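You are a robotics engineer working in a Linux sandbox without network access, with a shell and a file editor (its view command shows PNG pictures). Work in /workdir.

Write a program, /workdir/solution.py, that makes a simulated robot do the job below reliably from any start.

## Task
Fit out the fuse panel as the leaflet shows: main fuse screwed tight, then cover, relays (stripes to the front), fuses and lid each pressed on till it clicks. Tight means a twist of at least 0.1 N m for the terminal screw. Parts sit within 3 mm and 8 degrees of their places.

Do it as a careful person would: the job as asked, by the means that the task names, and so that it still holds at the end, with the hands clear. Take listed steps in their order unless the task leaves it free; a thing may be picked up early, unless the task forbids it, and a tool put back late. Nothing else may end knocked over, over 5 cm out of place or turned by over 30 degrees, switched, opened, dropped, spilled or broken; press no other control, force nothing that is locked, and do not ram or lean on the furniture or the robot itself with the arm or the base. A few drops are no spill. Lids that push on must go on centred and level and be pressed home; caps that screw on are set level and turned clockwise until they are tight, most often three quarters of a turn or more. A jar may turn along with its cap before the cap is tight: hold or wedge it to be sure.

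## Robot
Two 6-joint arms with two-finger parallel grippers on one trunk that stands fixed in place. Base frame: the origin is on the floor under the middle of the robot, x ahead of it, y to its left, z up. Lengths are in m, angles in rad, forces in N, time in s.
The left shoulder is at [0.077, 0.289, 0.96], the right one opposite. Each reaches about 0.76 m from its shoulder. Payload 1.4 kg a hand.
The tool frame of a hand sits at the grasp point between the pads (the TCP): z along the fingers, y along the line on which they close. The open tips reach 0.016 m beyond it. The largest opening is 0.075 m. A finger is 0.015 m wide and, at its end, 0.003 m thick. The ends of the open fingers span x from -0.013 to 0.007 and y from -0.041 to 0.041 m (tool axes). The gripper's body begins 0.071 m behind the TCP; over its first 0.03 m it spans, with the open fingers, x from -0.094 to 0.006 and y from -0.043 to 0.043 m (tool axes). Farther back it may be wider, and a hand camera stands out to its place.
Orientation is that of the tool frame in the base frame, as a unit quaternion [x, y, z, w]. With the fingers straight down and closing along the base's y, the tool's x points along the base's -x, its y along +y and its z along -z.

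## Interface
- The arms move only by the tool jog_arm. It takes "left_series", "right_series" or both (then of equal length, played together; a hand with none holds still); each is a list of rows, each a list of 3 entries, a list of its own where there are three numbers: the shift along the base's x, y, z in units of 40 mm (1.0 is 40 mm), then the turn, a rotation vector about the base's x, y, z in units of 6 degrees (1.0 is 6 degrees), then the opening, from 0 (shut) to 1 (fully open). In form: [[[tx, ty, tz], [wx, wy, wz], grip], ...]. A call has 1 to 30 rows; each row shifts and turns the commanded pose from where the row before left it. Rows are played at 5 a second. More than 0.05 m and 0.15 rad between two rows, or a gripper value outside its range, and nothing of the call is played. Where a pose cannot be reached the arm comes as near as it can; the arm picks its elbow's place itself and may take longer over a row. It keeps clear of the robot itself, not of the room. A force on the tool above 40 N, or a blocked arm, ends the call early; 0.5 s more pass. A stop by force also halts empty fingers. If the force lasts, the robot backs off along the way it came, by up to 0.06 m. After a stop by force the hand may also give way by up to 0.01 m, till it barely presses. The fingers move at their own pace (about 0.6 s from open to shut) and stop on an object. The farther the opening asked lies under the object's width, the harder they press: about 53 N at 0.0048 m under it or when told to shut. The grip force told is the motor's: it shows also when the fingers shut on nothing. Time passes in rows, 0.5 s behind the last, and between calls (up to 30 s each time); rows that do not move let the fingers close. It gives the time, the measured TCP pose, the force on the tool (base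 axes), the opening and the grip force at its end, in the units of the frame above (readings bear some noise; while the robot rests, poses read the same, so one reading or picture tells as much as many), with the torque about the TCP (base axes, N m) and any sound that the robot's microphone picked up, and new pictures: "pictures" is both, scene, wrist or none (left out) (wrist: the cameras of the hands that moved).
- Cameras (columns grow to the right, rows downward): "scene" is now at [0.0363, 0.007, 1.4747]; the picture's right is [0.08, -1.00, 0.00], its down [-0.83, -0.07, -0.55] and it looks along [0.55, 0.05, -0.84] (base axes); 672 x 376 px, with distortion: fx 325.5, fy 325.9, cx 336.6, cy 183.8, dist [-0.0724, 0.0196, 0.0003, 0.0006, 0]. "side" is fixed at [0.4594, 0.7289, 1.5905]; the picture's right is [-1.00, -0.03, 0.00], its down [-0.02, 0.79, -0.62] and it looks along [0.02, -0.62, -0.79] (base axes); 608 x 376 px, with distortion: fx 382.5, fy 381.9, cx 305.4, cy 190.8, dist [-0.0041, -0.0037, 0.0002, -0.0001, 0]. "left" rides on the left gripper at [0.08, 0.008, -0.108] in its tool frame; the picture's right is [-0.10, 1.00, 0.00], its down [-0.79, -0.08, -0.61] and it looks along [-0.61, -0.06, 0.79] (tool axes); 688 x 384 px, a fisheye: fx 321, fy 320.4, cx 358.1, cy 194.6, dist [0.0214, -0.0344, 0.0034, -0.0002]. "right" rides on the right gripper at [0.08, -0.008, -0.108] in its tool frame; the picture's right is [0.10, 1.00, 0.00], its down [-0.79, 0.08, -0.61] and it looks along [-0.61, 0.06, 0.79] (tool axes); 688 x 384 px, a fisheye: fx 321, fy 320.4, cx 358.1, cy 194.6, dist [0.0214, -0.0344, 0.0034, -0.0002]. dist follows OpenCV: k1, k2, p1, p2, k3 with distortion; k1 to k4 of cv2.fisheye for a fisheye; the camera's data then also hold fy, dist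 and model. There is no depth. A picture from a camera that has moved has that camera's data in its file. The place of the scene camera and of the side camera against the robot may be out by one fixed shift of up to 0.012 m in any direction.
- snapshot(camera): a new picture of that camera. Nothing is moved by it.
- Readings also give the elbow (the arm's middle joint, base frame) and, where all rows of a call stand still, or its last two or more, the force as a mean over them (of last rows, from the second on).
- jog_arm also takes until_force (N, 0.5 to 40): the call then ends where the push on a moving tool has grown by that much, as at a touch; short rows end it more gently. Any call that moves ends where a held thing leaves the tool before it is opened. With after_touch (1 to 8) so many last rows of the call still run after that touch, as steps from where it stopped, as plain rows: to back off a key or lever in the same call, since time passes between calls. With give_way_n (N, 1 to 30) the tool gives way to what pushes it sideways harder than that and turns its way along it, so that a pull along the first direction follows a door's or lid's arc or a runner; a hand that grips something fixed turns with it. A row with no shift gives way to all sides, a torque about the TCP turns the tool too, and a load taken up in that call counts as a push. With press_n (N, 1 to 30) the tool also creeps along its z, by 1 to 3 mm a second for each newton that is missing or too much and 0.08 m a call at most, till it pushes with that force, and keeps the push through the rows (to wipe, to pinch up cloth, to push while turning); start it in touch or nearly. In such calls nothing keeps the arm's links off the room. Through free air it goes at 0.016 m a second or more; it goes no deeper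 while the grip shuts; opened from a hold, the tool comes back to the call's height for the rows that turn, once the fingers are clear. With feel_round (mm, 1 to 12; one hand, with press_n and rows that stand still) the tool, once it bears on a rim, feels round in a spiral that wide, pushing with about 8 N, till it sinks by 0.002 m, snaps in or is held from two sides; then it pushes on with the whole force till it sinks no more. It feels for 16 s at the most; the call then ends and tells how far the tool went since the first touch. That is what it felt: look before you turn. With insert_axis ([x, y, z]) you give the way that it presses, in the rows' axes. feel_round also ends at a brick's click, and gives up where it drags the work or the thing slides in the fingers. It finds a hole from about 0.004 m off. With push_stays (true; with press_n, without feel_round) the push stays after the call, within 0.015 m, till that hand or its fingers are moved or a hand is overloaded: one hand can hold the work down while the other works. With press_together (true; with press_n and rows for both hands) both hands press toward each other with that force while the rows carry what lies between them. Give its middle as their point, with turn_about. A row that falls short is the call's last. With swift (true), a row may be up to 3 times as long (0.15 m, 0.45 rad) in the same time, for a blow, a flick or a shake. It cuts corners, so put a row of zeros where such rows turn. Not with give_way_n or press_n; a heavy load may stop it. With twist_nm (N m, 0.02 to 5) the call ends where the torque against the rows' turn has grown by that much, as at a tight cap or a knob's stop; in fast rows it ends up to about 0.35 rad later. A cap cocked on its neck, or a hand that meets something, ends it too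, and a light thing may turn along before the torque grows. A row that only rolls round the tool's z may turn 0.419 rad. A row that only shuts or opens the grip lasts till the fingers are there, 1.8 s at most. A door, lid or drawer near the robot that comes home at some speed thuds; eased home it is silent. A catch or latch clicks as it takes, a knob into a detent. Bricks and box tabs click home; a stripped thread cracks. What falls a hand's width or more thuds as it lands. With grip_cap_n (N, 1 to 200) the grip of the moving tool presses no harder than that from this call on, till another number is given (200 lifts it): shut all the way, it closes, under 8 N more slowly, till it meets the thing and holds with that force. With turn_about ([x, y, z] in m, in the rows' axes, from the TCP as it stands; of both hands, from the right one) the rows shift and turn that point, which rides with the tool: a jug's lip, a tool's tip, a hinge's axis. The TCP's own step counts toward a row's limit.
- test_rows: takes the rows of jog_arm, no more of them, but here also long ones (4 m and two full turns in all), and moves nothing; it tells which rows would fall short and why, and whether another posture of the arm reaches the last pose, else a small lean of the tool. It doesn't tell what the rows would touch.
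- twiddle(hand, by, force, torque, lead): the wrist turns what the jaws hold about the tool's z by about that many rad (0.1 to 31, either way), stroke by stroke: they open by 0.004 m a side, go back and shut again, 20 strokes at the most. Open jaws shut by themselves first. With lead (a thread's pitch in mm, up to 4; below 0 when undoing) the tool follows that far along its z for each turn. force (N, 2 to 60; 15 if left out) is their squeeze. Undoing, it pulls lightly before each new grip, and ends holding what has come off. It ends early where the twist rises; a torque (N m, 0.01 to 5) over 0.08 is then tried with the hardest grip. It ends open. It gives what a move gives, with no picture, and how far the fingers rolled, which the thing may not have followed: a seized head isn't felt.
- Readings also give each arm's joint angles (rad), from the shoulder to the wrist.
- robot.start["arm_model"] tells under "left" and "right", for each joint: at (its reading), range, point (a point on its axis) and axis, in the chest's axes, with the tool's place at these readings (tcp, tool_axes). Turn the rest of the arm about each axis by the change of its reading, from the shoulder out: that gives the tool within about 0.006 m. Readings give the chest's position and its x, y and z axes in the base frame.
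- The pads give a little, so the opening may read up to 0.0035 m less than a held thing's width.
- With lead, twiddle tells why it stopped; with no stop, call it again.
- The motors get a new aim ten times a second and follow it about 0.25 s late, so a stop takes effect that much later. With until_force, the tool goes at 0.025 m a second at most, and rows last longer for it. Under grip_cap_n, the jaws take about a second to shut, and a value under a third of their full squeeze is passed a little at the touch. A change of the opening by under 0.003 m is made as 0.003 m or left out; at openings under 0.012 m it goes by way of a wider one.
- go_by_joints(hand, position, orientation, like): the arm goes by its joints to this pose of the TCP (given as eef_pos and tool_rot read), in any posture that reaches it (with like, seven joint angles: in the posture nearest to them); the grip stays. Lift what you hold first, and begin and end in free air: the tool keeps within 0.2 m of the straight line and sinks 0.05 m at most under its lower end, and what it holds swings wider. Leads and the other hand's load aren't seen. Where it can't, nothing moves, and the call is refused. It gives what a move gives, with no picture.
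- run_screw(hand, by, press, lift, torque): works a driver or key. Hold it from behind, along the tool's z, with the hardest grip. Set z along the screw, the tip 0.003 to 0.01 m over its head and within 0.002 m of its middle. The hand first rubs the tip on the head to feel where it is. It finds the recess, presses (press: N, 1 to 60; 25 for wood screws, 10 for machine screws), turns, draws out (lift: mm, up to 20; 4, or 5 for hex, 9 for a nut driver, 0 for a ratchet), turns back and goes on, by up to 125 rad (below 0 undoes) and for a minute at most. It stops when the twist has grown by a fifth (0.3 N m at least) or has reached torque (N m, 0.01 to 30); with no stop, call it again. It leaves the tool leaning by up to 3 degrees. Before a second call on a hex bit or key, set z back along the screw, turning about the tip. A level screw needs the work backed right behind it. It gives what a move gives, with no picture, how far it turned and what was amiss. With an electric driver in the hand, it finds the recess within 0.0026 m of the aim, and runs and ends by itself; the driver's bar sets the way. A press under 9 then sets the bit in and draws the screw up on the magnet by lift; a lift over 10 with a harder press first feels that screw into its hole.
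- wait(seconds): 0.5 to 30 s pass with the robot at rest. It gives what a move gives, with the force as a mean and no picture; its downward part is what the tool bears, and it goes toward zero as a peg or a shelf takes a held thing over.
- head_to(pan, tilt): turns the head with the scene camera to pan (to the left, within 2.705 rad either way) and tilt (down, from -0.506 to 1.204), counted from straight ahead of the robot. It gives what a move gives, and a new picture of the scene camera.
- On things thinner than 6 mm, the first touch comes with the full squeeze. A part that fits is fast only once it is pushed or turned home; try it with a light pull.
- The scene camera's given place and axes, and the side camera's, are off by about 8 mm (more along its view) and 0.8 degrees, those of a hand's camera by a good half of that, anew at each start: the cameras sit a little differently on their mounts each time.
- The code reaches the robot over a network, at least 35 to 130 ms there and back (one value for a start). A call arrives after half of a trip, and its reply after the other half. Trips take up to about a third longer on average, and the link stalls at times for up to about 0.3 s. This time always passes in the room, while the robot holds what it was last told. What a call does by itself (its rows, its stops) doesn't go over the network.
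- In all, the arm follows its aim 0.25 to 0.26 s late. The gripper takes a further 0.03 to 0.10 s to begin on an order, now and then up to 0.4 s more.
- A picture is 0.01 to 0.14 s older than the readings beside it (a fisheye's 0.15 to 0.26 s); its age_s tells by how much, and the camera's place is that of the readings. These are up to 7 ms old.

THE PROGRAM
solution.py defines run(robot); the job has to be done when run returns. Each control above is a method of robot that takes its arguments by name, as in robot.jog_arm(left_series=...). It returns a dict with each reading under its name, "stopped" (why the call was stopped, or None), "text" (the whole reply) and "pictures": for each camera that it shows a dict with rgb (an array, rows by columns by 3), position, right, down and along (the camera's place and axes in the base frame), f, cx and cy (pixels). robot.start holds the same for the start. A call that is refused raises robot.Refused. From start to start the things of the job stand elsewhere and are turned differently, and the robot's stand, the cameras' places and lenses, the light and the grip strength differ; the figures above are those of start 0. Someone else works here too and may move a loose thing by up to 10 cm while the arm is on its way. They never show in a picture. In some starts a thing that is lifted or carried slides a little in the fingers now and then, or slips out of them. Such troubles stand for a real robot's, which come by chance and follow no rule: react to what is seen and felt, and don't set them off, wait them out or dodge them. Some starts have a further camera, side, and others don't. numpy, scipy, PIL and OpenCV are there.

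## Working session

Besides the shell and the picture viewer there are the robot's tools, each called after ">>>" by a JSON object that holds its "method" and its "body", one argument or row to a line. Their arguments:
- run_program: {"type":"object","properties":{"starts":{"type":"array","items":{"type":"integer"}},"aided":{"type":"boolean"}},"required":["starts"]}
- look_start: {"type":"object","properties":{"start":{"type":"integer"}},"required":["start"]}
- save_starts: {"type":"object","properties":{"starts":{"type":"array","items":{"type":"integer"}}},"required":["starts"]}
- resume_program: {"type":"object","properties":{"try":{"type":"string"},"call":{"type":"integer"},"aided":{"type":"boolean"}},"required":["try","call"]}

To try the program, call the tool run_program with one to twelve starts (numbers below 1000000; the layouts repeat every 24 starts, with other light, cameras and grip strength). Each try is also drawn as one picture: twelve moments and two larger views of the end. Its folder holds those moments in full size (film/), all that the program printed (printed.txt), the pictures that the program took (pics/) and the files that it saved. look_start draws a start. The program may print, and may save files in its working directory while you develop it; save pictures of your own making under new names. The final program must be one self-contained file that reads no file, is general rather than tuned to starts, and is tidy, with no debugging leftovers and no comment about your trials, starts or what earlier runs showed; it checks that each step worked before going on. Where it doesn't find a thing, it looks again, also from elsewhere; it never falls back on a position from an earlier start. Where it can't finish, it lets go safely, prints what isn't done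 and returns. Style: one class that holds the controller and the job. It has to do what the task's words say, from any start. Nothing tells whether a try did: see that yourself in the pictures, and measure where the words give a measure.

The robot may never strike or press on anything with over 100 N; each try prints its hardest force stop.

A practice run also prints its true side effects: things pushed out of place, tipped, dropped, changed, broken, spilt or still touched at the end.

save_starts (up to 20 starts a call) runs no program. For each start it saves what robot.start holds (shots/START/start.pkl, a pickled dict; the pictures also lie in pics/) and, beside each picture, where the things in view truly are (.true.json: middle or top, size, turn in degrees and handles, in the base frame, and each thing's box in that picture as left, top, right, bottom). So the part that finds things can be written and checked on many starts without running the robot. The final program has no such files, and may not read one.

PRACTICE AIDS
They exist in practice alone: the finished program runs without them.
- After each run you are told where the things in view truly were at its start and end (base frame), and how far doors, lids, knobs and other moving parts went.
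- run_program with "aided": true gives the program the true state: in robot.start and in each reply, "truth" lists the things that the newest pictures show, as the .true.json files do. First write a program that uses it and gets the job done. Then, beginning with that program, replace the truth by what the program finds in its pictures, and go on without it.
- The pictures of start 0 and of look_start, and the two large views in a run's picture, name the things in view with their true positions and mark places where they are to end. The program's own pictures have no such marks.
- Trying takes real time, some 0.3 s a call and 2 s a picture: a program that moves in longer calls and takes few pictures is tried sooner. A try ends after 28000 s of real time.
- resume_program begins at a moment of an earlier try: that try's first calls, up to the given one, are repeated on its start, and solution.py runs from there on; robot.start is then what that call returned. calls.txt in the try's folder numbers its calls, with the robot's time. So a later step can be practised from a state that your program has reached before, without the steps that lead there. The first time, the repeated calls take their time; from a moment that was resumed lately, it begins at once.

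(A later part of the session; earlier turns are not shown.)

```bash
cd /workdir && sed -n 255,395p dev/job.py; cat dev/hook.py
```

```text
        return True

    def holding(self, hand, pose, force=0.0):
        """The aim that puts the held thing at pose and pushes it down with force."""
        at = self.held(hand).at
        return pushing(hand, self.as_read(hand, pose @ inverse(at)), at[:3, 3], (0, 0, -force))

    def height(self, hand, seat):
        """How far the held thing is over its seat."""
        off = gap(np.eye(4), inverse(seat) @ self.pose(self.held(hand).name))
        self.note("off seat", off[:3] / MM, off[3:] / DEG, "F", np.array(self.now[f"{hand}_contact_force"]), self.now["t"])
        return off[2]

    def line_up(self, hand, root, seat, heights):
        """Brings the held thing over a seat on root, nearer and nearer, looking at both each time."""
        name = self.held(hand).name
        for k, height in enumerate(heights):
            goal = raised(self.pose(root) @ seat, height) @ inverse(self.things[name].at)
            if k == 0 and np.linalg.norm(gap(self.tool(hand), goal)[:2]) > 0.01:
                self.travel(hand, goal, look=True)
            else:
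                self.move(hand, goal, 0.01, look=True)
            self.sight(hand, root)
            self.check_hold(hand)
            self.height(hand, self.pose(root) @ seat)
        return self.pose(root) @ seat

    def seen_off(self, hand, root, place):
        """The held thing's shift from place as the camera shows it: under load the readings are no guide."""
        local = self.local[hand]
        self.sight(hand, root, learn=False)
        self.height(hand, self.pose(root) @ place)
        off, self.local[hand] = (inverse(self.pose(root) @ place) @ self.pose(self.held(hand).name))[:3, 3], local
        return off

    def enter(self, hand, root, seat):
        """Lowers the held thing into its seat on root. Where it meets the rim, it is lifted and tried at the next likely spot."""
        name = self.held(hand).name
        size = kind(name)
        spots = np.mgrid[-3:3.1:0.25, -3:3.1:0.25].reshape(2, -1).T * MM
        odds = (1 + (spots ** 2).sum(1) / MM ** 2) ** -2
        for attempt in range(3):
            place = self.line_up(hand, root, seat, (size.hover, size.entry + 3.5 * MM)[attempt > 0:])
            self.trim(hand, 0.6)
            lead = np.zeros(2)
            for peck in range(6):
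                spot = spots[odds.argmax()]
                rim = raised(place @ flat(*(spot + lead)), size.entry)
                rows = [(6, 0), (6, 0), (3.5, 0)] * (peck > 0) + [(1.5, 0), (-0.5, 0), (-2.5, 0), (-2.5, 3), (-2.5, 6)]
                self.play(hand, [self.holding(hand, raised(rim, height * MM), force) for height, force in rows], look=True)
                off = self.seen_off(hand, root, seat)
                self.note("peck", spot / MM, lead / MM, off / MM, self.held_truth(hand))
                if off[2] < size.entry - 1.4 * MM:
                    return self.pose(root) @ seat
                odds *= 1 - 0.9 * np.exp(-(np.linalg.norm(spots - off[:2], axis=1) / (0.7 * MM)) ** 4)
                lead += np.clip(0.7 * (spot - off[:2]), -MM, MM)
            self.play(hand, [self.holding(hand, raised(rim, 8 * MM))])
        raise Trouble(f"the {name} does not go into its place")

    def release(self, hand, on, pose):
        name = self.held(hand).name
        self.attach(name, on, pose)
        self.set_opening(hand, min(self.opening(hand) + (6.5 if kind(name) is KINDS["screw"] else 10) * MM, FULL_OPENING))
        self.move(hand, raised(self.tool(hand), kind(name).depth + 8 * MM), 0.01, trim=1)

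    def set_down(self, hand, on, at):
        """Puts the held thing on the table, or into a holder."""
        thing = self.held(hand)
        if on is None:
            self.travel(hand, raised(at, 0.02) @ inverse(thing.at))
            self.check_grip(hand)
            self.move(hand, raised(at, -5 * MM) @ inverse(thing.at), 4 * MM, until_force=7)
            self.height(hand, at)
            self.trim(hand, 1)
            thing.found = False
        else:
            if thing.name == "driver":
                top = flat(z=32.7 * MM) @ at @ flat(14 * MM)
                self.line_up(hand, on, top, (0.015,))
                self.feel_tip(hand, on, top)
            place = self.enter(hand, on, at)
            heights = np.linspace(kind(thing.name).entry - 5 * MM, -MM, 5)
            self.play(hand, [self.holding(hand, raised(place, height)) for height in heights], until_force=12)
            if self.height(hand, place) > 5 * MM:
                raise Trouble(f"the {thing.name} sticks in the {on}")
        self.release(hand, on, self.pose(on) @ at)

    def fetch(self, name, seats):
        """Takes the thing so that it can go on one of the panel's seats, and tells on which."""
        thing = self.things[name]
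        if thing.on in SIDE:
            return thing.on, max(seats, key=lambda seat: self.reachable(thing.on, self.pose("panel") @ seat @ inverse(thing.at)))
        seats = [self.pose("panel") @ seat for seat in seats]
        if thing.lost:
            raise Trouble(f"the {name} is lost")
        for _ in range(6):
            if not self.things[self.root(name)].found:
                self.overlook(self.root(name))
            plan = self.plan(name, self.pose(name), seats)
            if plan and self.pick(name, plan):
                return plan.hand, inverse(self.pose("panel")) @ plan.seat
            if plan is None:
                plan, holder = self.plan_stopover(name, seats), thing.on if name.startswith("relay") else None
                if plan is None:
                    break
                at = inverse(self.pose(holder)) @ plan.seat
                if self.pick(name, plan):
                    self.set_down(plan.hand, holder, at)
        raise Trouble(f"no grasp takes the {name} to its place")

    def press(self, hand, aim, point, limit):
        """Pushes down with a point of the tool, harder and harder, until a click is heard or the force is at its limit."""
        for force in range(14, 90, 7):
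            stopped = self.clicked or self.play(hand, [pushing(hand, aim, point, (0, 0, -f)) for f in (force - 4, force)], 1)
            self.force(hand, f"press {force}")
            if stopped or self.clicked or self.now[f"{hand}_contact_force"][2] > limit:
                break
        self.play(hand, [aim])

    def press_with_tips(self, hand, name):
        """Presses on the top of a thing with shut fingers until it clicks."""
        tool, top = self.tool(hand), self.pose(name) @ flat(z=kind(name).top)
        top = flat(*top[:3, 3]) @ pinch(0, 0, heading_of(tool), np.arccos(-tool[2, 2]))
        self.grip[hand] = 0.0
        self.move(hand, raised(top, 0.014), trim=1, still=3, look=True)
        self.locate(self.wrist_view(hand), "panel", [name])
        self.move(hand, raised(top, 2 * MM), 4 * MM)
        self.press(hand, self.as_read(hand, top), CORNER, 35)
        self.move(hand, raised(top, 0.025), 0.01, trim=0)

    def click_in(self, name, seats):
        hand, seat = self.fetch(name, seats)
        size, self.clicked = kind(name), False
        place = self.enter(hand, "panel", seat)
        self.play(hand, [self.holding(hand, raised(place, height), 4) for height in np.linspace(size.entry - 5 * MM, 0, 4)])
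        self.press(hand, self.holding(hand, place), self.things[name].at[:3, 3], 27)
        if not self.clicked and self.seen_off(hand, "panel", seat)[2] > size.entry - 1.4 * MM:
            raise Trouble(f"the {name} is not in its place")
        self.release(hand, "panel", place)
        if not self.clicked:
            self.press_with_tips(hand, name)
import sys, os, pickle, time, traceback
from viz import *
from job import kind
np.set_printoptions(linewidth=220,suppress=True,precision=2,floatmode='fixed')
class Spy:
    def __init__(s,robot,owner): s._r=robot; s.start=robot.start; s.Refused=robot.Refused; s.n=0; s.owner=owner
    def __getattr__(s,k):
        f=getattr(s._r,k)
        def g(**kw):
            r=f(**kw)
            if k!='test_rows': s.n+=1
            s.owner.called(k,kw,r); return r
        return g
def fmt(w):
    if isinstance(w,(float,np.floating)): return f'{w:.2f}' if abs(w)>=0.1 or w==0 else f'{w:.4f}'
    return str(w)
class Debug:
    verbose=True
    def begin(s,robot):
        s.robot=Spy(robot,s); s.views=0; s.truth={}; s.tag=''; s.t0=time.time()
    def note(s,*w):
        with open('dbg.txt','a') as f: print(f'[{s.robot.n}]',*[fmt(x) for x in w],file=f)
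    def called(s,k,kw,r):
        extra=[l for l in r['text'].split('\n') if not l.startswith(('left_','right_','chest','head','t:','truth')) and 'joints allow' not in l and l.strip()]
        if extra or r.get('stopped'): s.note('   <<',k,r.get('t'),r.get('stopped') or '',' | '.join(extra)[:400])
        for t in r.get('truth') or []: s.truth[(t['name'],)]=t
        s.last_truth=r.get('truth') or getattr(s,'last_truth',[])
        with open('replies.pkl','ab') as f: pickle.dump((s.robot.n,k,kw,{a:b for a,b in r.items() if a!='pictures'}),f)
    def wrist_view(s,hand):
        v=super().wrist_view(hand); v.n=s.robot.n
        os.makedirs('v',exist_ok=True)
        pic=dict(s.now['pictures'][hand]); 
        pickle.dump((hand,dict(s.now,pictures={hand:pic}),s.state()),open(f'v/{v.n:04d}.pkl','wb'))
        return v
    def shown(s,view,part,pose,blockers=()):
        if not hasattr(view,'im'): view.im=up(view,2,1.15)
        if len(part.marks): draw(view.im,view,part,pose,2,blockers=blockers)
        os.makedirs('v',exist_ok=True)
        cv2.imwrite(f'v/{getattr(view,"n",s.robot.n):04d}.jpg',(view.im[::-1,::-1] if view.fisheye else view.im)[:,:,::-1],[1,88])
    def state(s):
        d={k:v for k,v in s.__dict__.items() if k not in('robot','now','things','t0')}
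        d['things']={k:{a:b for a,b in t.__dict__.items() if a!='model'} for k,t in s.things.items()}
        return d
    def restore(s,d):
        d=dict(d); T=d.pop('things'); s.__dict__.update(d)
        for k,t in T.items():
            if k=='screwdriver': k='stand'; t=dict(t,name=k)
            s.things[k].__dict__.update(t)
    def checkpoint(s,name):
        pickle.dump((s.robot.n,s.state()),open(f'ck_{name}.pkl','wb')); s.note('CHECKPOINT',name,'call',s.robot.n,'t',s.now['t'],'real',time.time()-s.t0)
    def resume(s,run,name):
        n,d=pickle.load(open(f'/workdir/runs/{run}/ck_{name}.pkl','rb')); d.pop('truth',None); s.restore(d); s.robot.n=n
    def tell(s,*names):
        for t in s.last_truth:
            if any(n in t['name'] for n in names): s.note('   truth',t['name'],t['centre'],'yaw',t['yaw'],'tilt',t['tilt'],t['foot_top_z'])
    def force(s,hand,label=''):
        r=s.now; T=inverse(s.pose('panel'))@s.tool(hand)
        s.note(label,'t',r['t'],'tip',carry(T,[0,0,0.016])*1e3,'F',np.array(r.get(hand+'_mean force',r[hand+'_contact_force'])),'M',np.array(r[hand+'_ft_torque']),'open',r[hand+'_opening']*1e3,r[hand+'_finger_force'])
    def screw_truth(s): return [(t['yaw'],t['foot_top_z'][1]) for t in s.last_truth if 'terminal screw' in t['name'] and t['centre'][2]>0.775]
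    def held_truth(s,hand):
        th=s.held(hand); P=s.pose(th.name); c=carry(P,[0,0,(kind(th.name).top+kind(th.name).foot)/2]); w=th.name.split()[0]
        T=[t for t in s.last_truth if w in t['name'] and (w!='fuse' or t['name'].endswith(' fuse'))]
        if not T: return ''
        t=min(T,key=lambda t:np.linalg.norm(t['centre']-c)); return ('truth-est',np.array(t['centre'])*1e3-c*1e3,'tilt',t['tilt'],'est',round(np.arccos(min(P[2,2],1))/DEG,1))
```

```bash
cd /workdir && cat dev/core.py
```

```text
import contextlib
import itertools
from types import SimpleNamespace

import cv2
import numpy as np
from scipy.spatial import ConvexHull
from scipy.spatial.transform import Rotation

MM = 1e-3
DEG = np.pi / 180
TABLE = 0.740
SIDE = {"right": 1, "left": -1}


# ---------------------------------------------------------------- rigid motions
def turn(vector):
    return cv2.Rodrigues(np.asarray(vector, float))[0]


def frame(position=(0, 0, 0), rotation=None):
    pose = np.eye(4)
    pose[:3, 3] = position
    if rotation is not None:
        pose[:3, :3] = rotation
    return pose


def flat(x=0.0, y=0.0, z=0.0, yaw=0.0):
    return frame((x, y, z), turn((0, 0, yaw)))


def inverse(pose):
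    return frame(-pose[:3, :3].T @ pose[:3, 3], pose[:3, :3].T)


def carry(pose, points):
    return np.asarray(points, float) @ pose[:3, :3].T + pose[:3, 3]


def yaw_of(pose):
    return np.arctan2(pose[1, 0] - pose[0, 1], pose[0, 0] + pose[1, 1])


def wrap(angle, period=2 * np.pi):
    return (angle + period / 2) % period - period / 2


def nudged(pose, step):
    """The pose shifted by step[:3] and turned about its own origin by step[3:], in base axes."""
    return frame(pose[:3, 3] + step[:3], turn(step[3:]) @ pose[:3, :3])


def gap(start, end):
    """The step that nudges start into end."""
    rotation = Rotation.from_matrix(end[:3, :3] @ start[:3, :3].T).as_rotvec()
    return np.r_[end[:3, 3] - start[:3, 3], rotation]


def lever(origin, point):
    """Turns a nudge about origin into the same motion as a nudge about point."""
    matrix = np.eye(6)
    matrix[:3, 3:] = np.cross(np.eye(3), point - origin).T
    return matrix


def spread(shift, angle, axes=np.eye(3)):
    """The covariance of a nudge, from its sizes in mm and degrees along the given axes."""
    both = np.kron(np.eye(2), axes)
    return both @ np.diag(np.r_[np.ones(3) * shift * MM, np.ones(3) * angle * DEG] ** 2) @ both.T


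def raised(pose, height):
    return flat(z=height) @ pose


def leaning(position, yaw=0.0, tilt=0.0):
    """A tool pose with a level closing line whose fingers lean by tilt toward the heading yaw."""
    return frame(position, turn((0, 0, yaw)) @ turn((0, np.pi - tilt, 0)))


# ---------------------------------------------------------------- the arm
UPPER_ARM, FOREARM, FOREARM_BEND, WRIST = 0.264, 0.25224, 0.2402, 0.0739
SHOULDER_OUT, TCP_IN_WRIST = 0.02, np.array([0.0442, 0.0, 0.1664])
JOINT_LOW = np.array([-2.5, -1.5, 0.42, -1.45, 0.1, -2.0])
JOINT_HIGH = np.array([2.9, 2.0, 3.0, 1.45, 3.04, 2.0])
STIFFNESS = np.array([300.0, 330.0, 300.0, 22.0, 18.0, 18.0])


def arm_base(hand):
    return np.array([0.06, -0.3 * SIDE[hand], 0.96])


def arm_chain(hand, q):
    """The tool pose, and a point and the axis of each of the six joints."""
    side = SIDE[hand]
    swing = turn((0, 0, side * q[0]))
    pitches = np.array([q[1], q[1] + q[2] - FOREARM_BEND, q[1] + q[2] + q[3]])
    links = np.c_[np.sin(pitches), np.zeros(3), np.cos(pitches)] * [[UPPER_ARM], [FOREARM], [WRIST]]
    points = np.cumsum(np.vstack([(0, 0, 0), (SHOULDER_OUT, 0, 0), links, (0, 0, 0)]), axis=0)
    points = points @ swing.T + arm_base(hand)
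    wrist = swing @ turn((0, pitches[2], 0))
    tool = wrist @ turn((side * (q[4] - np.pi / 2), 0, 0)) @ turn((0, 0, side * q[5]))
    axes = np.array([(0, 0, side), *[swing[:, 1]] * 3, side * wrist[:, 0], side * tool[:, 2]])
    return frame(points[5] + tool @ TCP_IN_WRIST, tool), points, axes


def arm_joints(hand, pose):
    """The joint angles for a tool pose. Beyond the arm's reach the elbow's angle falls under its limit."""
    side = SIDE[hand]
    wrist = pose[:3, 3] - pose[:3, :3] @ TCP_IN_WRIST - arm_base(hand)
    swing = np.arctan2(wrist[1], wrist[0])
    tool = turn((0, 0, -swing)) @ pose[:3, :3]
    pitch = np.arctan2(tool[0, 2], tool[2, 2]) % (2 * np.pi)
    out = np.hypot(wrist[0], wrist[1]) - SHOULDER_OUT - WRIST * np.sin(pitch)
    up = wrist[2] - WRIST * np.cos(pitch)
    cosine = (out ** 2 + up ** 2 - UPPER_ARM ** 2 - FOREARM ** 2) / (2 * UPPER_ARM * FOREARM)
    bend = np.arccos(np.clip(cosine, -1, 1)) - max(cosine - 1, 0)
    shoulder = np.arctan2(out, up) - np.arctan2(FOREARM * np.sin(bend), UPPER_ARM + FOREARM * np.cos(bend))
    elbow = bend + FOREARM_BEND
    return np.array([side * swing, shoulder, elbow, pitch - shoulder - elbow,
                     np.pi / 2 - side * np.arcsin(np.clip(tool[1, 2], -1, 1)),
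                     side * np.arctan2(tool[1, 0], tool[1, 1])])


def joint_margin(hand, pose):
    """How far, in rad, the joint that is nearest to its limit is from it."""
    q = arm_joints(hand, pose)
    return min((q - JOINT_LOW).min(), (JOINT_HIGH - q).min())


def pushing(hand, read, point, force):
    """The aim at which the soft arm, held at the pose read, pushes on point (in the tool's axes) with force."""
    q = arm_joints(hand, read)
    pose, points, axes = arm_chain(hand, q)
    torques = (axes * np.cross(carry(pose, point) - points, force)).sum(1)
    return arm_chain(hand, q + torques / STIFFNESS)[0] @ inverse(pose) @ read


def gravity_torques(pose, points, axes):
    centres = np.array([(points[1] + points[2]) / 2, (points[2] + points[3]) / 2, (points[3] + points[4]) / 2,
                        points[4], points[5] + 0.07 * pose[:3, 2]])
    masses = np.triu(np.tile([1.4, 1.0, 0.45, 0.4, 0.7], (6, 1)), -1)
    levers = masses @ centres - masses.sum(1)[:, None] * points
    return 9.81 * (levers[:, 0] * axes[:, 1] - levers[:, 1] * axes[:, 0])


# What may be amiss between an arm's readings and its true pose: the shift and turn of its foot,
# the zero of each joint, and the sag of each joint per N m.
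ARM_DOUBT = np.r_[[15 * MM] * 3, 0.3 * DEG, 0.3 * DEG, 1.0 * DEG,
                  np.array([1.0, 1.0, 1.0, 2.5, 2.0, 1.5]) * DEG, 1e-6, 0.001, 0.002, 0.008, 0.02, 1e-6]
ARM_GUESS = np.r_[np.zeros(12), 0, 0.0005, 0.0005, 0.008, 0.02, 0]


def true_tool(hand, read, errors):
    q = arm_joints(hand, read)
    pose, points, axes = arm_chain(hand, q)
    bent = arm_chain(hand, q + errors[6:12] + errors[12:18] * gravity_torques(pose, points, axes))[0]
    foot = frame(arm_base(hand))
    return nudged(foot, errors[:6]) @ inverse(foot) @ bent @ inverse(pose) @ read


# ---------------------------------------------------------------- cameras
def make_view(picture):
    axes = np.array([picture["right"], picture["down"], picture["along"]], float).T
    left, _, right = np.linalg.svd(axes)
    return SimpleNamespace(rgb=picture["rgb"].astype(np.float32), pose=frame(picture["position"], left @ right),
                           focal=np.array([picture["f"], picture["fy"]]), dist=np.array(picture["dist"], float),
                           centre=np.array([picture["cx"], picture["cy"]]), fisheye=picture["model"] == "fisheye",
                           blockers=[])


def project(view, points):
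    local = (points - view.pose[:3, 3]) @ view.pose[:3, :3]
    k = view.dist
    radius = np.hypot(local[..., 0], local[..., 1]) + 1e-12
    if view.fisheye:
        angle = np.minimum(np.arctan2(radius, local[..., 2]), 1.5)
        square = angle ** 2
        scale = angle * (1 + square * (k[0] + square * (k[1] + square * (k[2] + square * k[3])))) / radius
    else:
        tangent = np.minimum(radius / np.maximum(local[..., 2], 1e-6), 2.0)
        square = tangent ** 2
        scale = tangent * (1 + square * (k[0] + square * (k[1] + square * k[4]))) / radius
    return local[..., :2] * scale[..., None] * view.focal + view.centre


def in_picture(view, pixels, border=4):
    size = np.array(view.rgb.shape[1::-1])
    inside = np.all((pixels > border) & (pixels < size - 1 - border), axis=-1)
    if view.fisheye:
        inside &= np.linalg.norm((pixels - view.centre) / view.focal, axis=-1) < 0.98
    return inside


def sample(image, pixels):
    pixels = pixels.astype(np.float32)
    return cv2.remap(image, pixels[..., 0], pixels[..., 1], cv2.INTER_LINEAR, borderMode=cv2.BORDER_REPLICATE)


# ---------------------------------------------------------------- models made of boxes
def box(x, y, z):
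    """Corner to corner, from ranges in mm; a single number is a width about zero."""
    return np.array([(-v / 2, v / 2) if np.isscalar(v) else v for v in (x, y, z)], float).T * MM


def solid(pose, corners):
    """A box as the planes [normal, offset] that bound it."""
    normals = np.vstack([-pose[:3, :3].T, pose[:3, :3].T])
    return np.c_[normals, np.r_[-corners[0], corners[1]] + normals @ pose[:3, 3]]


def hidden(eye, points, solids, slack=0.6 * MM):
    """Which points lie behind one of the convex solids, seen from eye."""
    rays = points - eye
    end = 1 - slack / np.linalg.norm(rays, axis=1)
    covered = np.zeros(len(points), bool)
    for planes in solids:
        speed = rays @ planes[:, :3].T
        when = (planes[:, 3] - planes[:, :3] @ eye) / np.where(np.abs(speed) < 1e-12, 1e-12, speed)
        enter = np.where(speed < 0, when, 0).max(1)
        leave = np.where(speed >= 0, when, np.inf).min(1)
        covered |= (enter < leave) & (enter < end)
    return covered


def line_marks(start, end, inward=(0, 0, 0), step=2 * MM, trim=0.8 * MM):
    """Rows of [point, tangent, direction to the darker side or zeros] along an edge."""
    length = np.linalg.norm(end - start)
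    tangent = (end - start) / length
    count = int(np.clip((length - 2 * trim) / step, 1, 24))
    along = trim + (np.arange(count) + 0.5) / count * (length - 2 * trim)
    return np.c_[start + along[:, None] * tangent, np.tile(np.r_[tangent, inward], (count, 1))]


def box_marks(corners, foot=True):
    marks = []
    for axis in range(3):
        for first in (0, 1):
            for second in (0, 1):
                start = corners[0].copy()
                start[(axis + 1) % 3] = corners[first, (axis + 1) % 3]
                start[(axis + 2) % 3] = corners[second, (axis + 2) % 3]
                end = start.copy()
                end[axis] = corners[1, axis]
                if foot or end[2] > corners[0, 2]:
                    marks.append(line_marks(start, end))
    return np.vstack(marks)


def patch_marks(corners, dark=1):
    """The rim of a level rectangle that is darker (or, with -1, lighter) than what is round it."""
    (x0, y0, _), (x1, y1, z) = corners
    rim = np.array([(x0, y0, z), (x1, y0, z), (x1, y1, z), (x0, y1, z)])
    inward = dark * np.array([(0, 1, 0), (-1, 0, 0), (0, -1, 0), (1, 0, 0)])
    return np.vstack([line_marks(rim[i], rim[(i + 1) % 4], inward[i], trim=0.5 * MM) for i in range(4)])


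def ring_marks(x, y, z, radius, dark=1, count=12):
    angles = np.arange(count) * 2 * np.pi / count
    out = np.c_[np.cos(angles), np.sin(angles), np.zeros(count)]
    return np.c_[(np.array([x, y, z]) + radius * out) * MM, np.cross((0, 0, 1), out), -dark * out]


def painted(colour, corners, counts=(4, 2, 2), weight=1.0, inset=1.2 * MM):
    """Spots (colour, point, weight) spread through a box."""
    inset = np.minimum(inset, (corners[1] - corners[0]) / 2)
    lines = [np.linspace(high, low, n) for low, high, n in zip(corners[0] + inset, corners[1] - inset, counts)]
    points = np.stack(np.meshgrid(*lines), axis=-1).reshape(-1, 3)
    return [(colour, point, weight / len(points)) for point in points]


ROUND = 90


def round_marks(profile, power):
    """Marks all over a body whose section is a rounded square; profile holds rows of height and width in mm."""
    heights = np.arange(profile[0][0], profile[-1][0], 1.5)
    angles = np.arange(ROUND) * 2 * np.pi / ROUND
    section = np.c_[np.cos(angles), np.sin(angles)]
    section /= np.linalg.norm(section, power, axis=1)[:, None]
    across = np.interp(heights, *np.transpose(profile))[:, None, None] / 2 * section
    points = np.dstack([across, np.repeat(heights[:, None], len(angles), 1)]) * MM
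    up, around = np.gradient(points, axis=0), np.roll(points, -1, 1) - np.roll(points, 1, 1)
    return np.dstack([points, *(v / np.linalg.norm(v, axis=2)[..., None] for v in (up, np.cross(up, around), around))])


def model(boxes=(), marks=(), plain=(), spots=(), shell=(), contour=np.zeros((0, 9))):
    """Boxes whose edges show, further marks, boxes that only hide things, spots of colour,
    boxes that only fill space, and marks that show only where they lie on the outline."""
    rows = [box_marks(corners) for corners in boxes] + list(marks)
    return SimpleNamespace(marks=np.vstack(rows + [np.zeros((0, 9))]), contour=contour, spots=list(spots),
                           boxes=[(np.eye(4), corners) for corners in (*boxes, *plain)],
                           bulk=[(np.eye(4), corners) for corners in (*boxes, *plain, *shell)])


def joined(*placed):
    """One model from (pose, model) pairs."""
    whole = model(spots=[(colour, carry(pose, point), weight) for pose, part in placed for colour, point, weight in part.spots])
    for pose, part in placed:
        for key in ("marks", "contour"):
            rows = (getattr(part, key).reshape(-1, 3) @ pose[:3, :3].T).reshape(-1, 9) + np.r_[pose[:3, 3], np.zeros(6)]
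            setattr(whole, key, np.vstack([getattr(whole, key), rows]))
        for key in ("boxes", "bulk"):
            getattr(whole, key).extend((pose @ inner, corners) for inner, corners in getattr(part, key))
    return whole


def solids_of(part, pose, shrink=0.0):
    return [solid(pose @ inner, corners + [[shrink], [-shrink]]) for inner, corners in part.boxes]


def visible_marks(view, part, pose, blockers=()):
    rings = part.contour.reshape(-1, ROUND, 9)
    facing = ((rings[..., :3] - carry(inverse(pose), view.pose[:3, 3])) * rings[..., 6:]).sum(2) > 0
    marks = np.vstack([part.marks, rings[facing != np.roll(facing, 1, 1)] * np.repeat([1, 1, 0], 3)])
    points = carry(pose, marks[:, :3])
    shown = in_picture(view, project(view, points))
    solids = solids_of(part, pose, 0.1 * MM) + list(view.blockers) + list(blockers)
    shown[shown] = ~hidden(view.pose[:3, 3], points[shown], solids)
    return marks[shown]


def edge_profiles(view, marks, pose, reach):
    """Across each mark: its pixel, its normal in the picture, and how much like an edge each half pixel is."""
    points = carry(pose, marks[:, :3])
    pixels = project(view, points)
    along = project(view, points + 1e-4 * marks[:, 3:6] @ pose[:3, :3].T) - pixels
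    along /= np.linalg.norm(along, axis=1)[:, None] + 1e-12
    normals = along[:, ::-1] * [1, -1]
    darker = np.sign(((project(view, points + 1e-4 * marks[:, 6:] @ pose[:3, :3].T) - pixels) * normals).sum(1))
    offsets = np.arange(-2 * reach - 2, 2 * reach + 3) / 2
    line = pixels[:, None] + offsets[:, None] * normals[:, None]
    colours = sum(sample(view.rgb, line + shift * along[:, None]) for shift in (-1.2, 0, 1.2)) / 3
    change = (colours[:, 4:] - colours[:, :-4]) / (0.5 * (colours[:, 4:] + colours[:, :-4]).mean(2)[..., None] + 25)
    strength = np.where(darker[:, None] == 0, np.sqrt((change ** 2).mean(2)),
                        np.maximum(-darker[:, None] * change.mean(2), 0))
    return pixels, normals, offsets[2:-2], strength


def pixel_slopes(view, marks, pose, normals):
    """How each mark moves along its normal with each of the six components of a nudge."""
    points = carry(pose, marks[:, :3])
    pixels = project(view, points)
    slopes = np.stack([((project(view, points + 1e-5 * axis) - pixels) * normals).sum(1) / 1e-5
                       for axis in np.eye(3)], axis=1)
    return np.c_[slopes, np.cross(points - pose[:3, 3], slopes)]


NARROW, WIDE = (5, 4, 3, 2, 2), (12, 9, 6, 4, 3, 2, 2)


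def fit_edges(view, part, prior, doubt, blockers=(), start=None, reaches=NARROW):
    """The pose near prior (doubt: its 6 x 6 covariance) at which the model's edges lie on the picture's."""
    pose = prior if start is None else start
    stiffness = np.linalg.inv(doubt)
    result = SimpleNamespace(pose=pose, match=0.0, count=0, information=np.zeros((6, 6)))
    for reach in reaches:
        marks = visible_marks(view, part, pose, blockers)
        if len(marks) < 6:
            return result
        _, normals, offsets, strength = edge_profiles(view, marks, pose, reach)
        peaks = (strength[:, 1:-1] >= strength[:, :-2]) & (strength[:, 1:-1] > strength[:, 2:])
        liking = peaks * np.sqrt(strength[:, 1:-1]) * np.exp(-0.5 * (offsets[1:-1] / (0.8 * reach)) ** 2)
        best, rows = liking.argmax(1) + 1, np.arange(len(marks))
        before, top, after = (strength[rows, best + k] for k in (-1, 0, 1))
        found = offsets[best] + 0.25 * (before - after) / np.minimum(before - 2 * top + after, -1e-9)
        trust = peaks.any(1) * np.clip((top - 0.03) / 0.12, 0, 1)
        slopes = pixel_slopes(view, marks, pose, normals)
        step, off_prior = np.zeros(6), gap(pose, prior)
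        for width in (reach, reach / 2, reach / 4, reach / 4):
            weights = trust / (1 + ((found - slopes @ step) / width) ** 2) ** 2
            information = slopes.T @ (slopes * weights[:, None])
            step = np.linalg.solve(information + stiffness, slopes.T @ (weights * found) + stiffness @ off_prior)
        pose = nudged(pose, step)
        agree = (trust > 0.15) & (np.abs(found - slopes @ step) < 0.8)
        result = SimpleNamespace(pose=pose, match=agree.mean(), count=int(agree.sum()), information=information)
    return result


# ---------------------------------------------------------------- finding things by colour
# Hue and its width in degrees, then the ranges of saturation and brightness, all against the table's colour.
COLOURS = {
    "red": (31, 13, 0.35, 9, 0.15, 9), "orange": (57, 11, 0.45, 9, 0.2, 9), "yellow": (80, 12, 0.25, 9, 0.2, 9),
    "green": (148, 35, 0.2, 9, 0.1, 9), "blue": (-102, 20, 0.25, 9, 0.15, 9), "purple": (-52, 28, 0.18, 9, 0.15, 9),
    "brown": (42, 20, 0.09, 0.7, 0.1, 0.85), "wood": (59, 22, 0.08, 0.42, 0.45, 9),
    "white": (-105, 60, 0.035, 0.22, 0.9, 9), "grey": (-105, 35, 0.07, 0.28, 0.75, 9),
    "slate": (-105, 45, 0.05, 0.3, 0.12, 0.72), "dark": (0, 1e4, -1, 0.45, 0.01, 0.66),
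    "tint": (-120, 80, 0.008, 0.075, 0.6, 1.15), "table": (0, 1e4, -1, 0.04, 0.75, 1.35),
}


def table_colour(view):
    grid = np.stack(np.meshgrid(np.arange(0.3, 0.9, 0.01), np.arange(-0.55, 0.55, 0.01), TABLE), axis=-1)[:, :, 0]
    pixels = project(view, grid)
    colours = sample(view.rgb, pixels)[in_picture(view, pixels)] + 1
    green, blue = colours[:, 1] / colours[:, 0], colours[:, 2] / colours[:, 0]
    beige = (colours[:, 0] > 70) & (green > 0.83) & (green < 1.06) & (blue / green > 0.72) & (blue / green < 0.93)
    return np.median(colours[beige], axis=0) if beige.sum() > 20 else np.array([165.0, 152.0, 127.0])


def likeness(view, colour, rgb=None):
    """How well, from 0 to 1, each pixel of the picture (or each of the given colours) has the named colour."""
    ratio = ((view.rgb if rgb is None else rgb) + 2) / table_colour(view).astype(np.float32)
    red, green, blue = np.moveaxis(ratio, -1, 0) / ratio.sum(-1)
    across, up = 1.5 * (red - green), 0.866 * (red + green - 2 * blue)
    hue, width, low, high, dim, bright = COLOURS[colour]
    strength, light = np.hypot(across, up), ratio.max(-1)
    inside = np.minimum.reduce([(strength - low) / (0.4 * abs(low)), (high - strength) / (0.4 * high),
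                                (light - dim) / (0.3 * dim), (bright - light) / (0.3 * bright)])
    return np.clip(inside + 0.5, 0, 1) * np.exp(-(wrap(np.arctan2(up, across) / DEG - hue, 360) / width) ** 4)


def search(view, part, around, span, yaws, cell):
    """The level pose within span of around at which the part's spots meet their colours best, and how well."""
    radius = int(max(np.hypot(*point[:2]) for _, point, _ in part.spots) / cell) + 1
    steps = (np.ones(2) * span / cell).astype(int)
    xs, ys = (around[k, 3] + cell * np.arange(-n - radius, n + radius + 1) for k, n in enumerate(steps))
    spots = [(colour, round(point[2] + around[2, 3], 3), point, weight) for colour, point, weight in part.spots]
    images = {colour: likeness(view, colour).astype(np.float32) for colour in {spot[0] for spot in spots}}
    maps = {}
    for height in {spot[1] for spot in spots}:
        grid = np.stack(np.meshgrid(xs, ys, height, indexing="ij"), axis=-1)[:, :, 0]
        pixels = project(view, grid)
        seen = in_picture(view, pixels) & (sample(view.shade, pixels) < 0.5)
        for colour in {spot[0] for spot in spots if spot[1] == height}:
            maps[colour, height] = np.where(seen, sample(images[colour], pixels), np.float32(0.3))
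    best, pose = -1.0, around
    for yaw in yaws:
        score, rotation = np.zeros(2 * steps + 1, np.float32), turn((0, 0, yaw))
        for colour, height, point, weight in spots:
            i, j = radius + np.round(rotation[:2] @ point / cell).astype(int)
            score += np.float32(weight) * maps[colour, height][i:i + score.shape[0], j:j + score.shape[1]]
        score = cv2.GaussianBlur(score, (0, 0), 0.8)
        if score.max() > best:
            i, j = np.unravel_index(score.argmax(), score.shape)
            best, pose = score.max(), flat(xs[radius + i], ys[radius + j], around[2, 3], yaw)
    return pose, best / sum(spot[3] for spot in spots)


# ---------------------------------------------------------------- the hand
FULL_OPENING = 75 * MM
FINGER_PROFILE = [(16, -6, 2.7), (-11, -33, 7.4), (-45, -67, 21.5), (-60, -82, 25.0)]  # z, far x, thickness


def finger_corners(opening, side, levels):
    return np.array([(x, side * (opening / MM / 2 + y), z) for z, far, thick in levels
                     for x in (6, far) for y in (0, thick)]) * MM


def finger_model(opening):
    """The outline of the fingers as the hand's camera sees it."""
    marks = []
    for side in (1, -1):
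        tip, knee, shoulder, inner, heel, back = (
            np.array([x, side * (opening / MM / 2 + y), z]) * MM for x, y, z in
            ((6, 2.64, 16), (6, 7.35, -10.95), (6, 21.5, -45), (6, 0, 16), (-6, 0, 16), (-46, 1.75, -30)))
        marks += [line_marks(tip, knee, (0, -side, 0), 1.5 * MM, 1.5 * MM),
                  line_marks(knee, shoulder, (0, -side, 0), trim=1.5 * MM),
                  line_marks(heel, back, (0, side, 0), trim=2 * MM),
                  line_marks(inner, heel, (0, side, 0), 1.5 * MM, 1.5 * MM),
                  line_marks(inner, tip, (0, 0, -1), 0.6 * MM, 0.5 * MM)]
    return model(marks=marks)


def hand_hulls(opening):
    """The corners of the convex pieces that make up the fingers and the gripper's body."""
    fingers = [finger_corners(opening, side, FINGER_PROFILE[k:k + 2]) for side in (1, -1) for k in range(3)]
    return fingers + [np.array([(x, y, z) for x in (-94, 10) for y in (-62, 62) for z in (-101, -57)]) * MM]


def hull_solid(points, grown=0.0):
    planes = np.unique(ConvexHull(points).equations.round(6), axis=0)
    return np.c_[planes[:, :3], grown - planes[:, 3]]


def hand_points(opening):
    """Points all over the fingers, the gripper, the wrist and the camera, and the room that each of them wants."""
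    points = []
    for z in (17.3, 15, 12, 9, 6, 2, -3, -11, -22, -34, -45, -60):
        far, thick = (np.interp(-z, [-row[0] for row in FINGER_PROFILE], [row[k] for row in FINGER_PROFILE]) for k in (1, 2))
        points += [(x, side * (opening / MM / 2 + y), z) for side in (1, -1) for x in np.linspace(far, 6, 6)
                   for y in (0, thick)]
    points += [(x, y, z) for x in np.linspace(-94, 10, 5) for y in np.linspace(-62, 62, 6) for z in (-60, -100)]
    points += [(-44 + 46 * np.cos(a), 46 * np.sin(a), z) for a in np.arange(8) * np.pi / 4 for z in (-135, -170, -205)]
    points += [(x, y, z) for x, z in ((102, -122), (94, -111), (86, -100), (68, -112), (88, -134)) for y in (-18, 0, 18)]
    points += [(x, 0, -120) for x in (20, 35, 50, 65)]
    points = np.array(points) * MM
    return points, np.clip((-points[:, 2] - 10 * MM) * 0.08, 0, 7 * MM)


def box_points(part):
    return np.array([carry(inner, point) for inner, corners in part.bulk
                     for _, point, _ in painted(None, corners, np.ceil((corners[1] - corners[0]) / 0.02).astype(int) + 1, inset=0)])


def distances(points, boxes):
    """How far each point is from the table and the nearest of the (pose, corners) boxes; below zero inside."""
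    poses, corners = (np.array(column) for column in zip(*boxes))
    local = np.einsum("bpi,bij->bpj", points - poses[:, None, :3, 3], poses[:, :3, :3])
    outside = np.maximum(corners[:, None, 0] - local, local - corners[:, None, 1])
    away = np.linalg.norm(np.maximum(outside, 0), axis=2) + np.minimum(outside.max(2), 0)
    return np.minimum(away.min(0), points[:, 2] - TABLE)


def straight(start, end, step=0.03, angle=0.12):
    change = gap(start, end)
    count = int(max(np.linalg.norm(change[:3]) / step, np.linalg.norm(change[3:]) / angle)) + 1
    return [nudged(start, change * k / count) for k in range(1, count + 1)]


def within_limits(hand, pose):
    return np.clip(arm_joints(hand, pose), JOINT_LOW + 0.03, JOINT_HIGH - 0.03)


def swept(hand, start, end):
    """The poses, a row apart, on the way along which all joints turn evenly."""
    first, last = within_limits(hand, start), within_limits(hand, end)
    for count in range(1, 200):
        poses = [arm_chain(hand, first + (last - first) * k / count)[0] for k in range(count + 1)]
        steps = np.array([gap(a, b) for a, b in zip(poses, poses[1:])])
        if np.linalg.norm(steps[:, :3], axis=1).max() < 0.036 and np.linalg.norm(steps[:, 3:], axis=1).max() < 0.125:
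            return poses[1:]
```

```bash
cd /workdir && cat dev/models.py; cat brief.sh tight.sh last.sh; cat tmp/rep.py tmp/off.py; ls runs
```

```text
from core import *


# ---------------------------------------------------------------- the things of the job (sizes in mm)
PLATE = TABLE + 30 * MM


def panel_model():
    marks = [patch_marks(box((x + dx - 4.1, x + dx + 4.1), (y - 0.9, y + 0.9), 0))
             for y in (112, 81, 50, 19) for x in (24, -24) for dx in (8.2, -8.2)]
    marks += [patch_marks(box((x + dx - a, x + dx + a), (y + dy - b, y + dy + b), 0))
              for y in (-24, -70) for x in (24, -24)
              for dx, dy, a, b in ((7.9, 0, 0.9, 3.3), (-8, 0, 3.3, 0.9), (0, 8.4, 3.3, 0.9), (0, -8.4, 3.3, 0.9))]
    posts = [box(x, (-123.8, -102.1), (0, 14.3)) for x in ((15.9, 36.8), (-36.8, -15.9))]
    rims = [box(sorted(side * np.array(x)), y, (14.4, 17)) for side in (1, -1) for x, y in
            (((15.9, 36.8), (-123.8, -121.4)), ((15.9, 36.8), (-104.5, -102.1)), ((34.4, 36.8), (-123.8, -102.1)))]
    spots = painted("grey", box(100, (-98, 132), 0), (4, 9, 1), 2) + painted("dark", box(115, 279, (-9, -9)), (2, 9, 1))
    spots += painted("dark", box(90, 279, (-9, -9)), (4, 2, 1))
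    spots += [spot for post in posts for spot in painted("yellow", post, (2, 2, 2), 0.5, 4 * MM)]
    return model([box(117.4, 281.2, (-28.1, -8.4)), *posts], marks + [patch_marks(box(104, 268, 0), -1)],
                 [box(104, 268, (-8.4, 0)), *rims], spots)


def rack_model(length):
    top = box(99.5, length - 10, (12, 26))
    return model([box(109.3, length, (0, 12)), top],
                 spots=painted("wood", top, (2, 6, 1), 1, 2 * MM) + painted("wood", top, (5, 2, 1), 1, 2 * MM))


def fuse_model(colour):
    return model([box(27.2, 7.6, (0.2, 18.4)), box(28.8, 8.7, (18.4, 21.3))], plain=[box(24.4, 1, (-12.5, 0))],
                 spots=painted(colour, box(27.2, 7.6, (1, 21.8)), (3, 2, 2), 0.5))


def relay_model(colour):
    body = box(27.5, 27.5, (1.3, 25.5))
    return model([body], [patch_marks(box((-11.8, -7.4), 23.2, (26, 26)))], [box(22, 18, (-11, 1.3))],
                 painted(colour, box((-6, 13), 26, (26, 26)), (3, 3, 1)))


def main_fuse_model():
    body = box(27.8, 18.6, (-3.8, 10.5))
    return model([body, box((13.9, 34), 16.2, (0, 1)), box((-34, -13.9), 16.2, (0, 1))],
                 [ring_marks(x, 0, 1, 3.3, 0) for x in (25.5, -25.5)], spots=painted("purple", body, (4, 3, 2), 2))


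def tray_model():
    board = box(89.6, (-80, 29.5), (0, 12))
    rests = [box(x, 27.4, (12, 20)) for x in ((16.1, 23.7), (-23.7, -16.1))]
    return model([board, box(79.2, (-71.9, -44.1), (12, 17.8)), *rests],
                 spots=painted("wood", board, (2, 6, 1), 1, 2 * MM) + painted("wood", board, (5, 2, 1), 1, 2 * MM))


def screw_model():
    return model(plain=[box(9, 9, (0, 4.5)), box(5, 5, (-11.5, 0))])


def cover_model():
    body = box(81, 28.8, (0, 29.3))
    return model([body], spots=painted("red", body, (6, 3, 2)))


def lid_model():
    handle = box(12.3, 69.4, (46.3, 63.9))
    spots = painted("slate", box(12.3, 69.4, (60, 60)), (2, 6, 1), 2) + painted("tint", box(0, 110, (60, 60)), (1, 2, 1))
    spots += painted("tint", box(90, 240, (46, 46)), (4, 6, 1)) + painted("table", box(170, 330, (25, 25)), (2, 5, 1))
    return model([handle], [box_marks(box(111, 275, (0, 46.3)))], spots=spots, shell=[box(111, 275, (0, 46.3))])


def stand_model():
    return model([box(47.8, 47.8, (0, 38.7))], spots=painted("dark", box(36, 36, (5, 36)), (3, 3, 2)))


def driver_model():
    handle = round_marks(((43, 23), (45.5, 26.5), (48, 26.5), (51.3, 23.4), (55, 23.9), (59, 26.7), (63.8, 30.1), (68.6, 31.2),
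                          (74.4, 31.8), (86.5, 32.2), (89, 30.7), (91.8, 24.6), (94.5, 12)), 2.7)
    shaft = round_marks(((1.5, 3.4), (4, 5.9), (40, 5.9)), 2)
    seams = [np.c_[ring[:, :3], ring[:, 9:], np.tile((0, 0, -1), (len(ring), 1))] for ring in (handle[29, ::2], shaft[9, ::5])]
    cores = [box(24, 24, (63, 91)), box(30, 13, (66, 89)), box(13, 30, (66, 89)), box(18, 18, (43, 63)), box(4.1, 4.1, (4, 43))]
    return model(marks=seams, plain=cores, shell=[box(32, 32, (43, 95)), box(2, 2, (0, 4))],
                 contour=np.vstack([*handle, *shaft])[:, :9], spots=painted("red", box(16, 16, (92, 92)), (3, 3, 1), 2))


def leaflet_model():
    sheet = joined((frame(rotation=turn((0, 22 * DEG, 0))), model(plain=[box((0, 60), 440, (0, 340))])))
    sheet.spots = painted("white", box((5, 5), 410, 0), (1, 12, 1)) + painted("table", box((-12, -12), 410, 0), (1, 12, 1))
    sheet.spots += painted("white", box((20, 70), 415, 0), (3, 2, 1), 0.5) + painted("table", box((0, 50), 480, 0), (3, 2, 1), 0.5)
    return sheet
#!/bin/bash
# brief.sh [run-glob] : short form of dbg.txt
d=$(ls -d /workdir/runs/${1:-}* | tail -1); echo $d
grep -E "=====|TROUBLE|FAILED|MOVED|SLID|peck|pick|<<|Error|File|strokes|turned" $d/dbg.txt | cut -c1-${2:-170}
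#!/bin/bash
d=$(ls -d /workdir/runs/${1:-}* | tail -1); python3 - $d <<'P'
import sys,re
out=[];prev=None
for l in open(sys.argv[1]+'/dbg.txt'):
    if re.search(r'=====.*(tight|driver)|TROUBLE|SLID|FELT|Error|File|strokes|lifted|\] twist',l): out.append('\n'+l.strip()[:150]+'\n')
    m=re.search(r'hover (\d+) \[(.*?)\] tilt \S+ (.*)',l)
    if m:
        T=eval(m[3]); e=[float(x) for x in m[2].split()]
        if prev and len(prev)==len(T): d=max(((a[0]-b[0]+5)%360-5 for a,b in zip(prev,T))); 
        else: d=0
        prev=T; out.append(f'{d:.0f}°' + ('!' if max(map(abs,e))>2 else '')+' ')
    m=re.search(r'\] rise (\S+)',l)
    if m: out.append(f'r{float(m[1]):.1f} ')
    m=re.search(r'turned (\S+) twist (\S+) (\S+)',l)
    if m: out.append(f'h{float(m[3]):.1f}| ')
print(''.join(out).replace('\n\n','\n'))
P
#!/bin/bash
d=$(ls -d /workdir/runs/* | tail -1); echo $d; cat $d/dbg.txt
import sys; sys.path.insert(0,'/workdir/dev')
from hook import *
def replies(run):
    out=[]
    with open(__import__('glob').glob(f'/workdir/runs/{run}*')[0]+'/replies.pkl','rb') as f:
        while True:
            try: out.append(pickle.load(f))
            except EOFError: return out
def rd(r,h): return frame(r[f"{h}_eef_pos"], Rotation.from_quat(r[f"{h}_tool_rot"]).as_matrix())
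import sys,glob; sys.path.insert(0,'/workdir/dev')
from job import *
from hook import *
import types
class X(Debug,Job):
    def note(s,*w):
        if s.verbose: print(*[fmt(x) for x in w])
    def shown(s,*a,**k): pass
def load(run,n,cls=X):
    d=glob.glob(f'/workdir/runs/{run}*')[0]
    hand,now,state=pickle.load(open(f'{d}/v/{n:04d}.pkl','rb'))
    s=cls(types.SimpleNamespace(start=now)); s.restore(state); s.now=now
    s.play=lambda *a,**k: None
    v=super(Debug,s).wrist_view(hand)
    return s,v
003_start1
004_start1
005_start16
006_start1
006_start10
006_start16
007_start16
008_start0
008_start1
008_start10
008_start11
008_start2
008_start3
008_start4
008_start5
008_start6
008_start7
008_start8
008_start9
009_start16
010_start16
011_start16
012_start16
013_start16
014_start16
015_start16
016_start16
017_start16
018_start16
019_start16
020_start16
021_start16
022_start16
023_start16
024_start16
025_start16
026_start16
027_start16
028_start16
029_start16
030_start16
031_start16
032_start16
033_start16
034_start16
035_start16
036_start16
037_start16
038_start38
039_start38
040_start38
```

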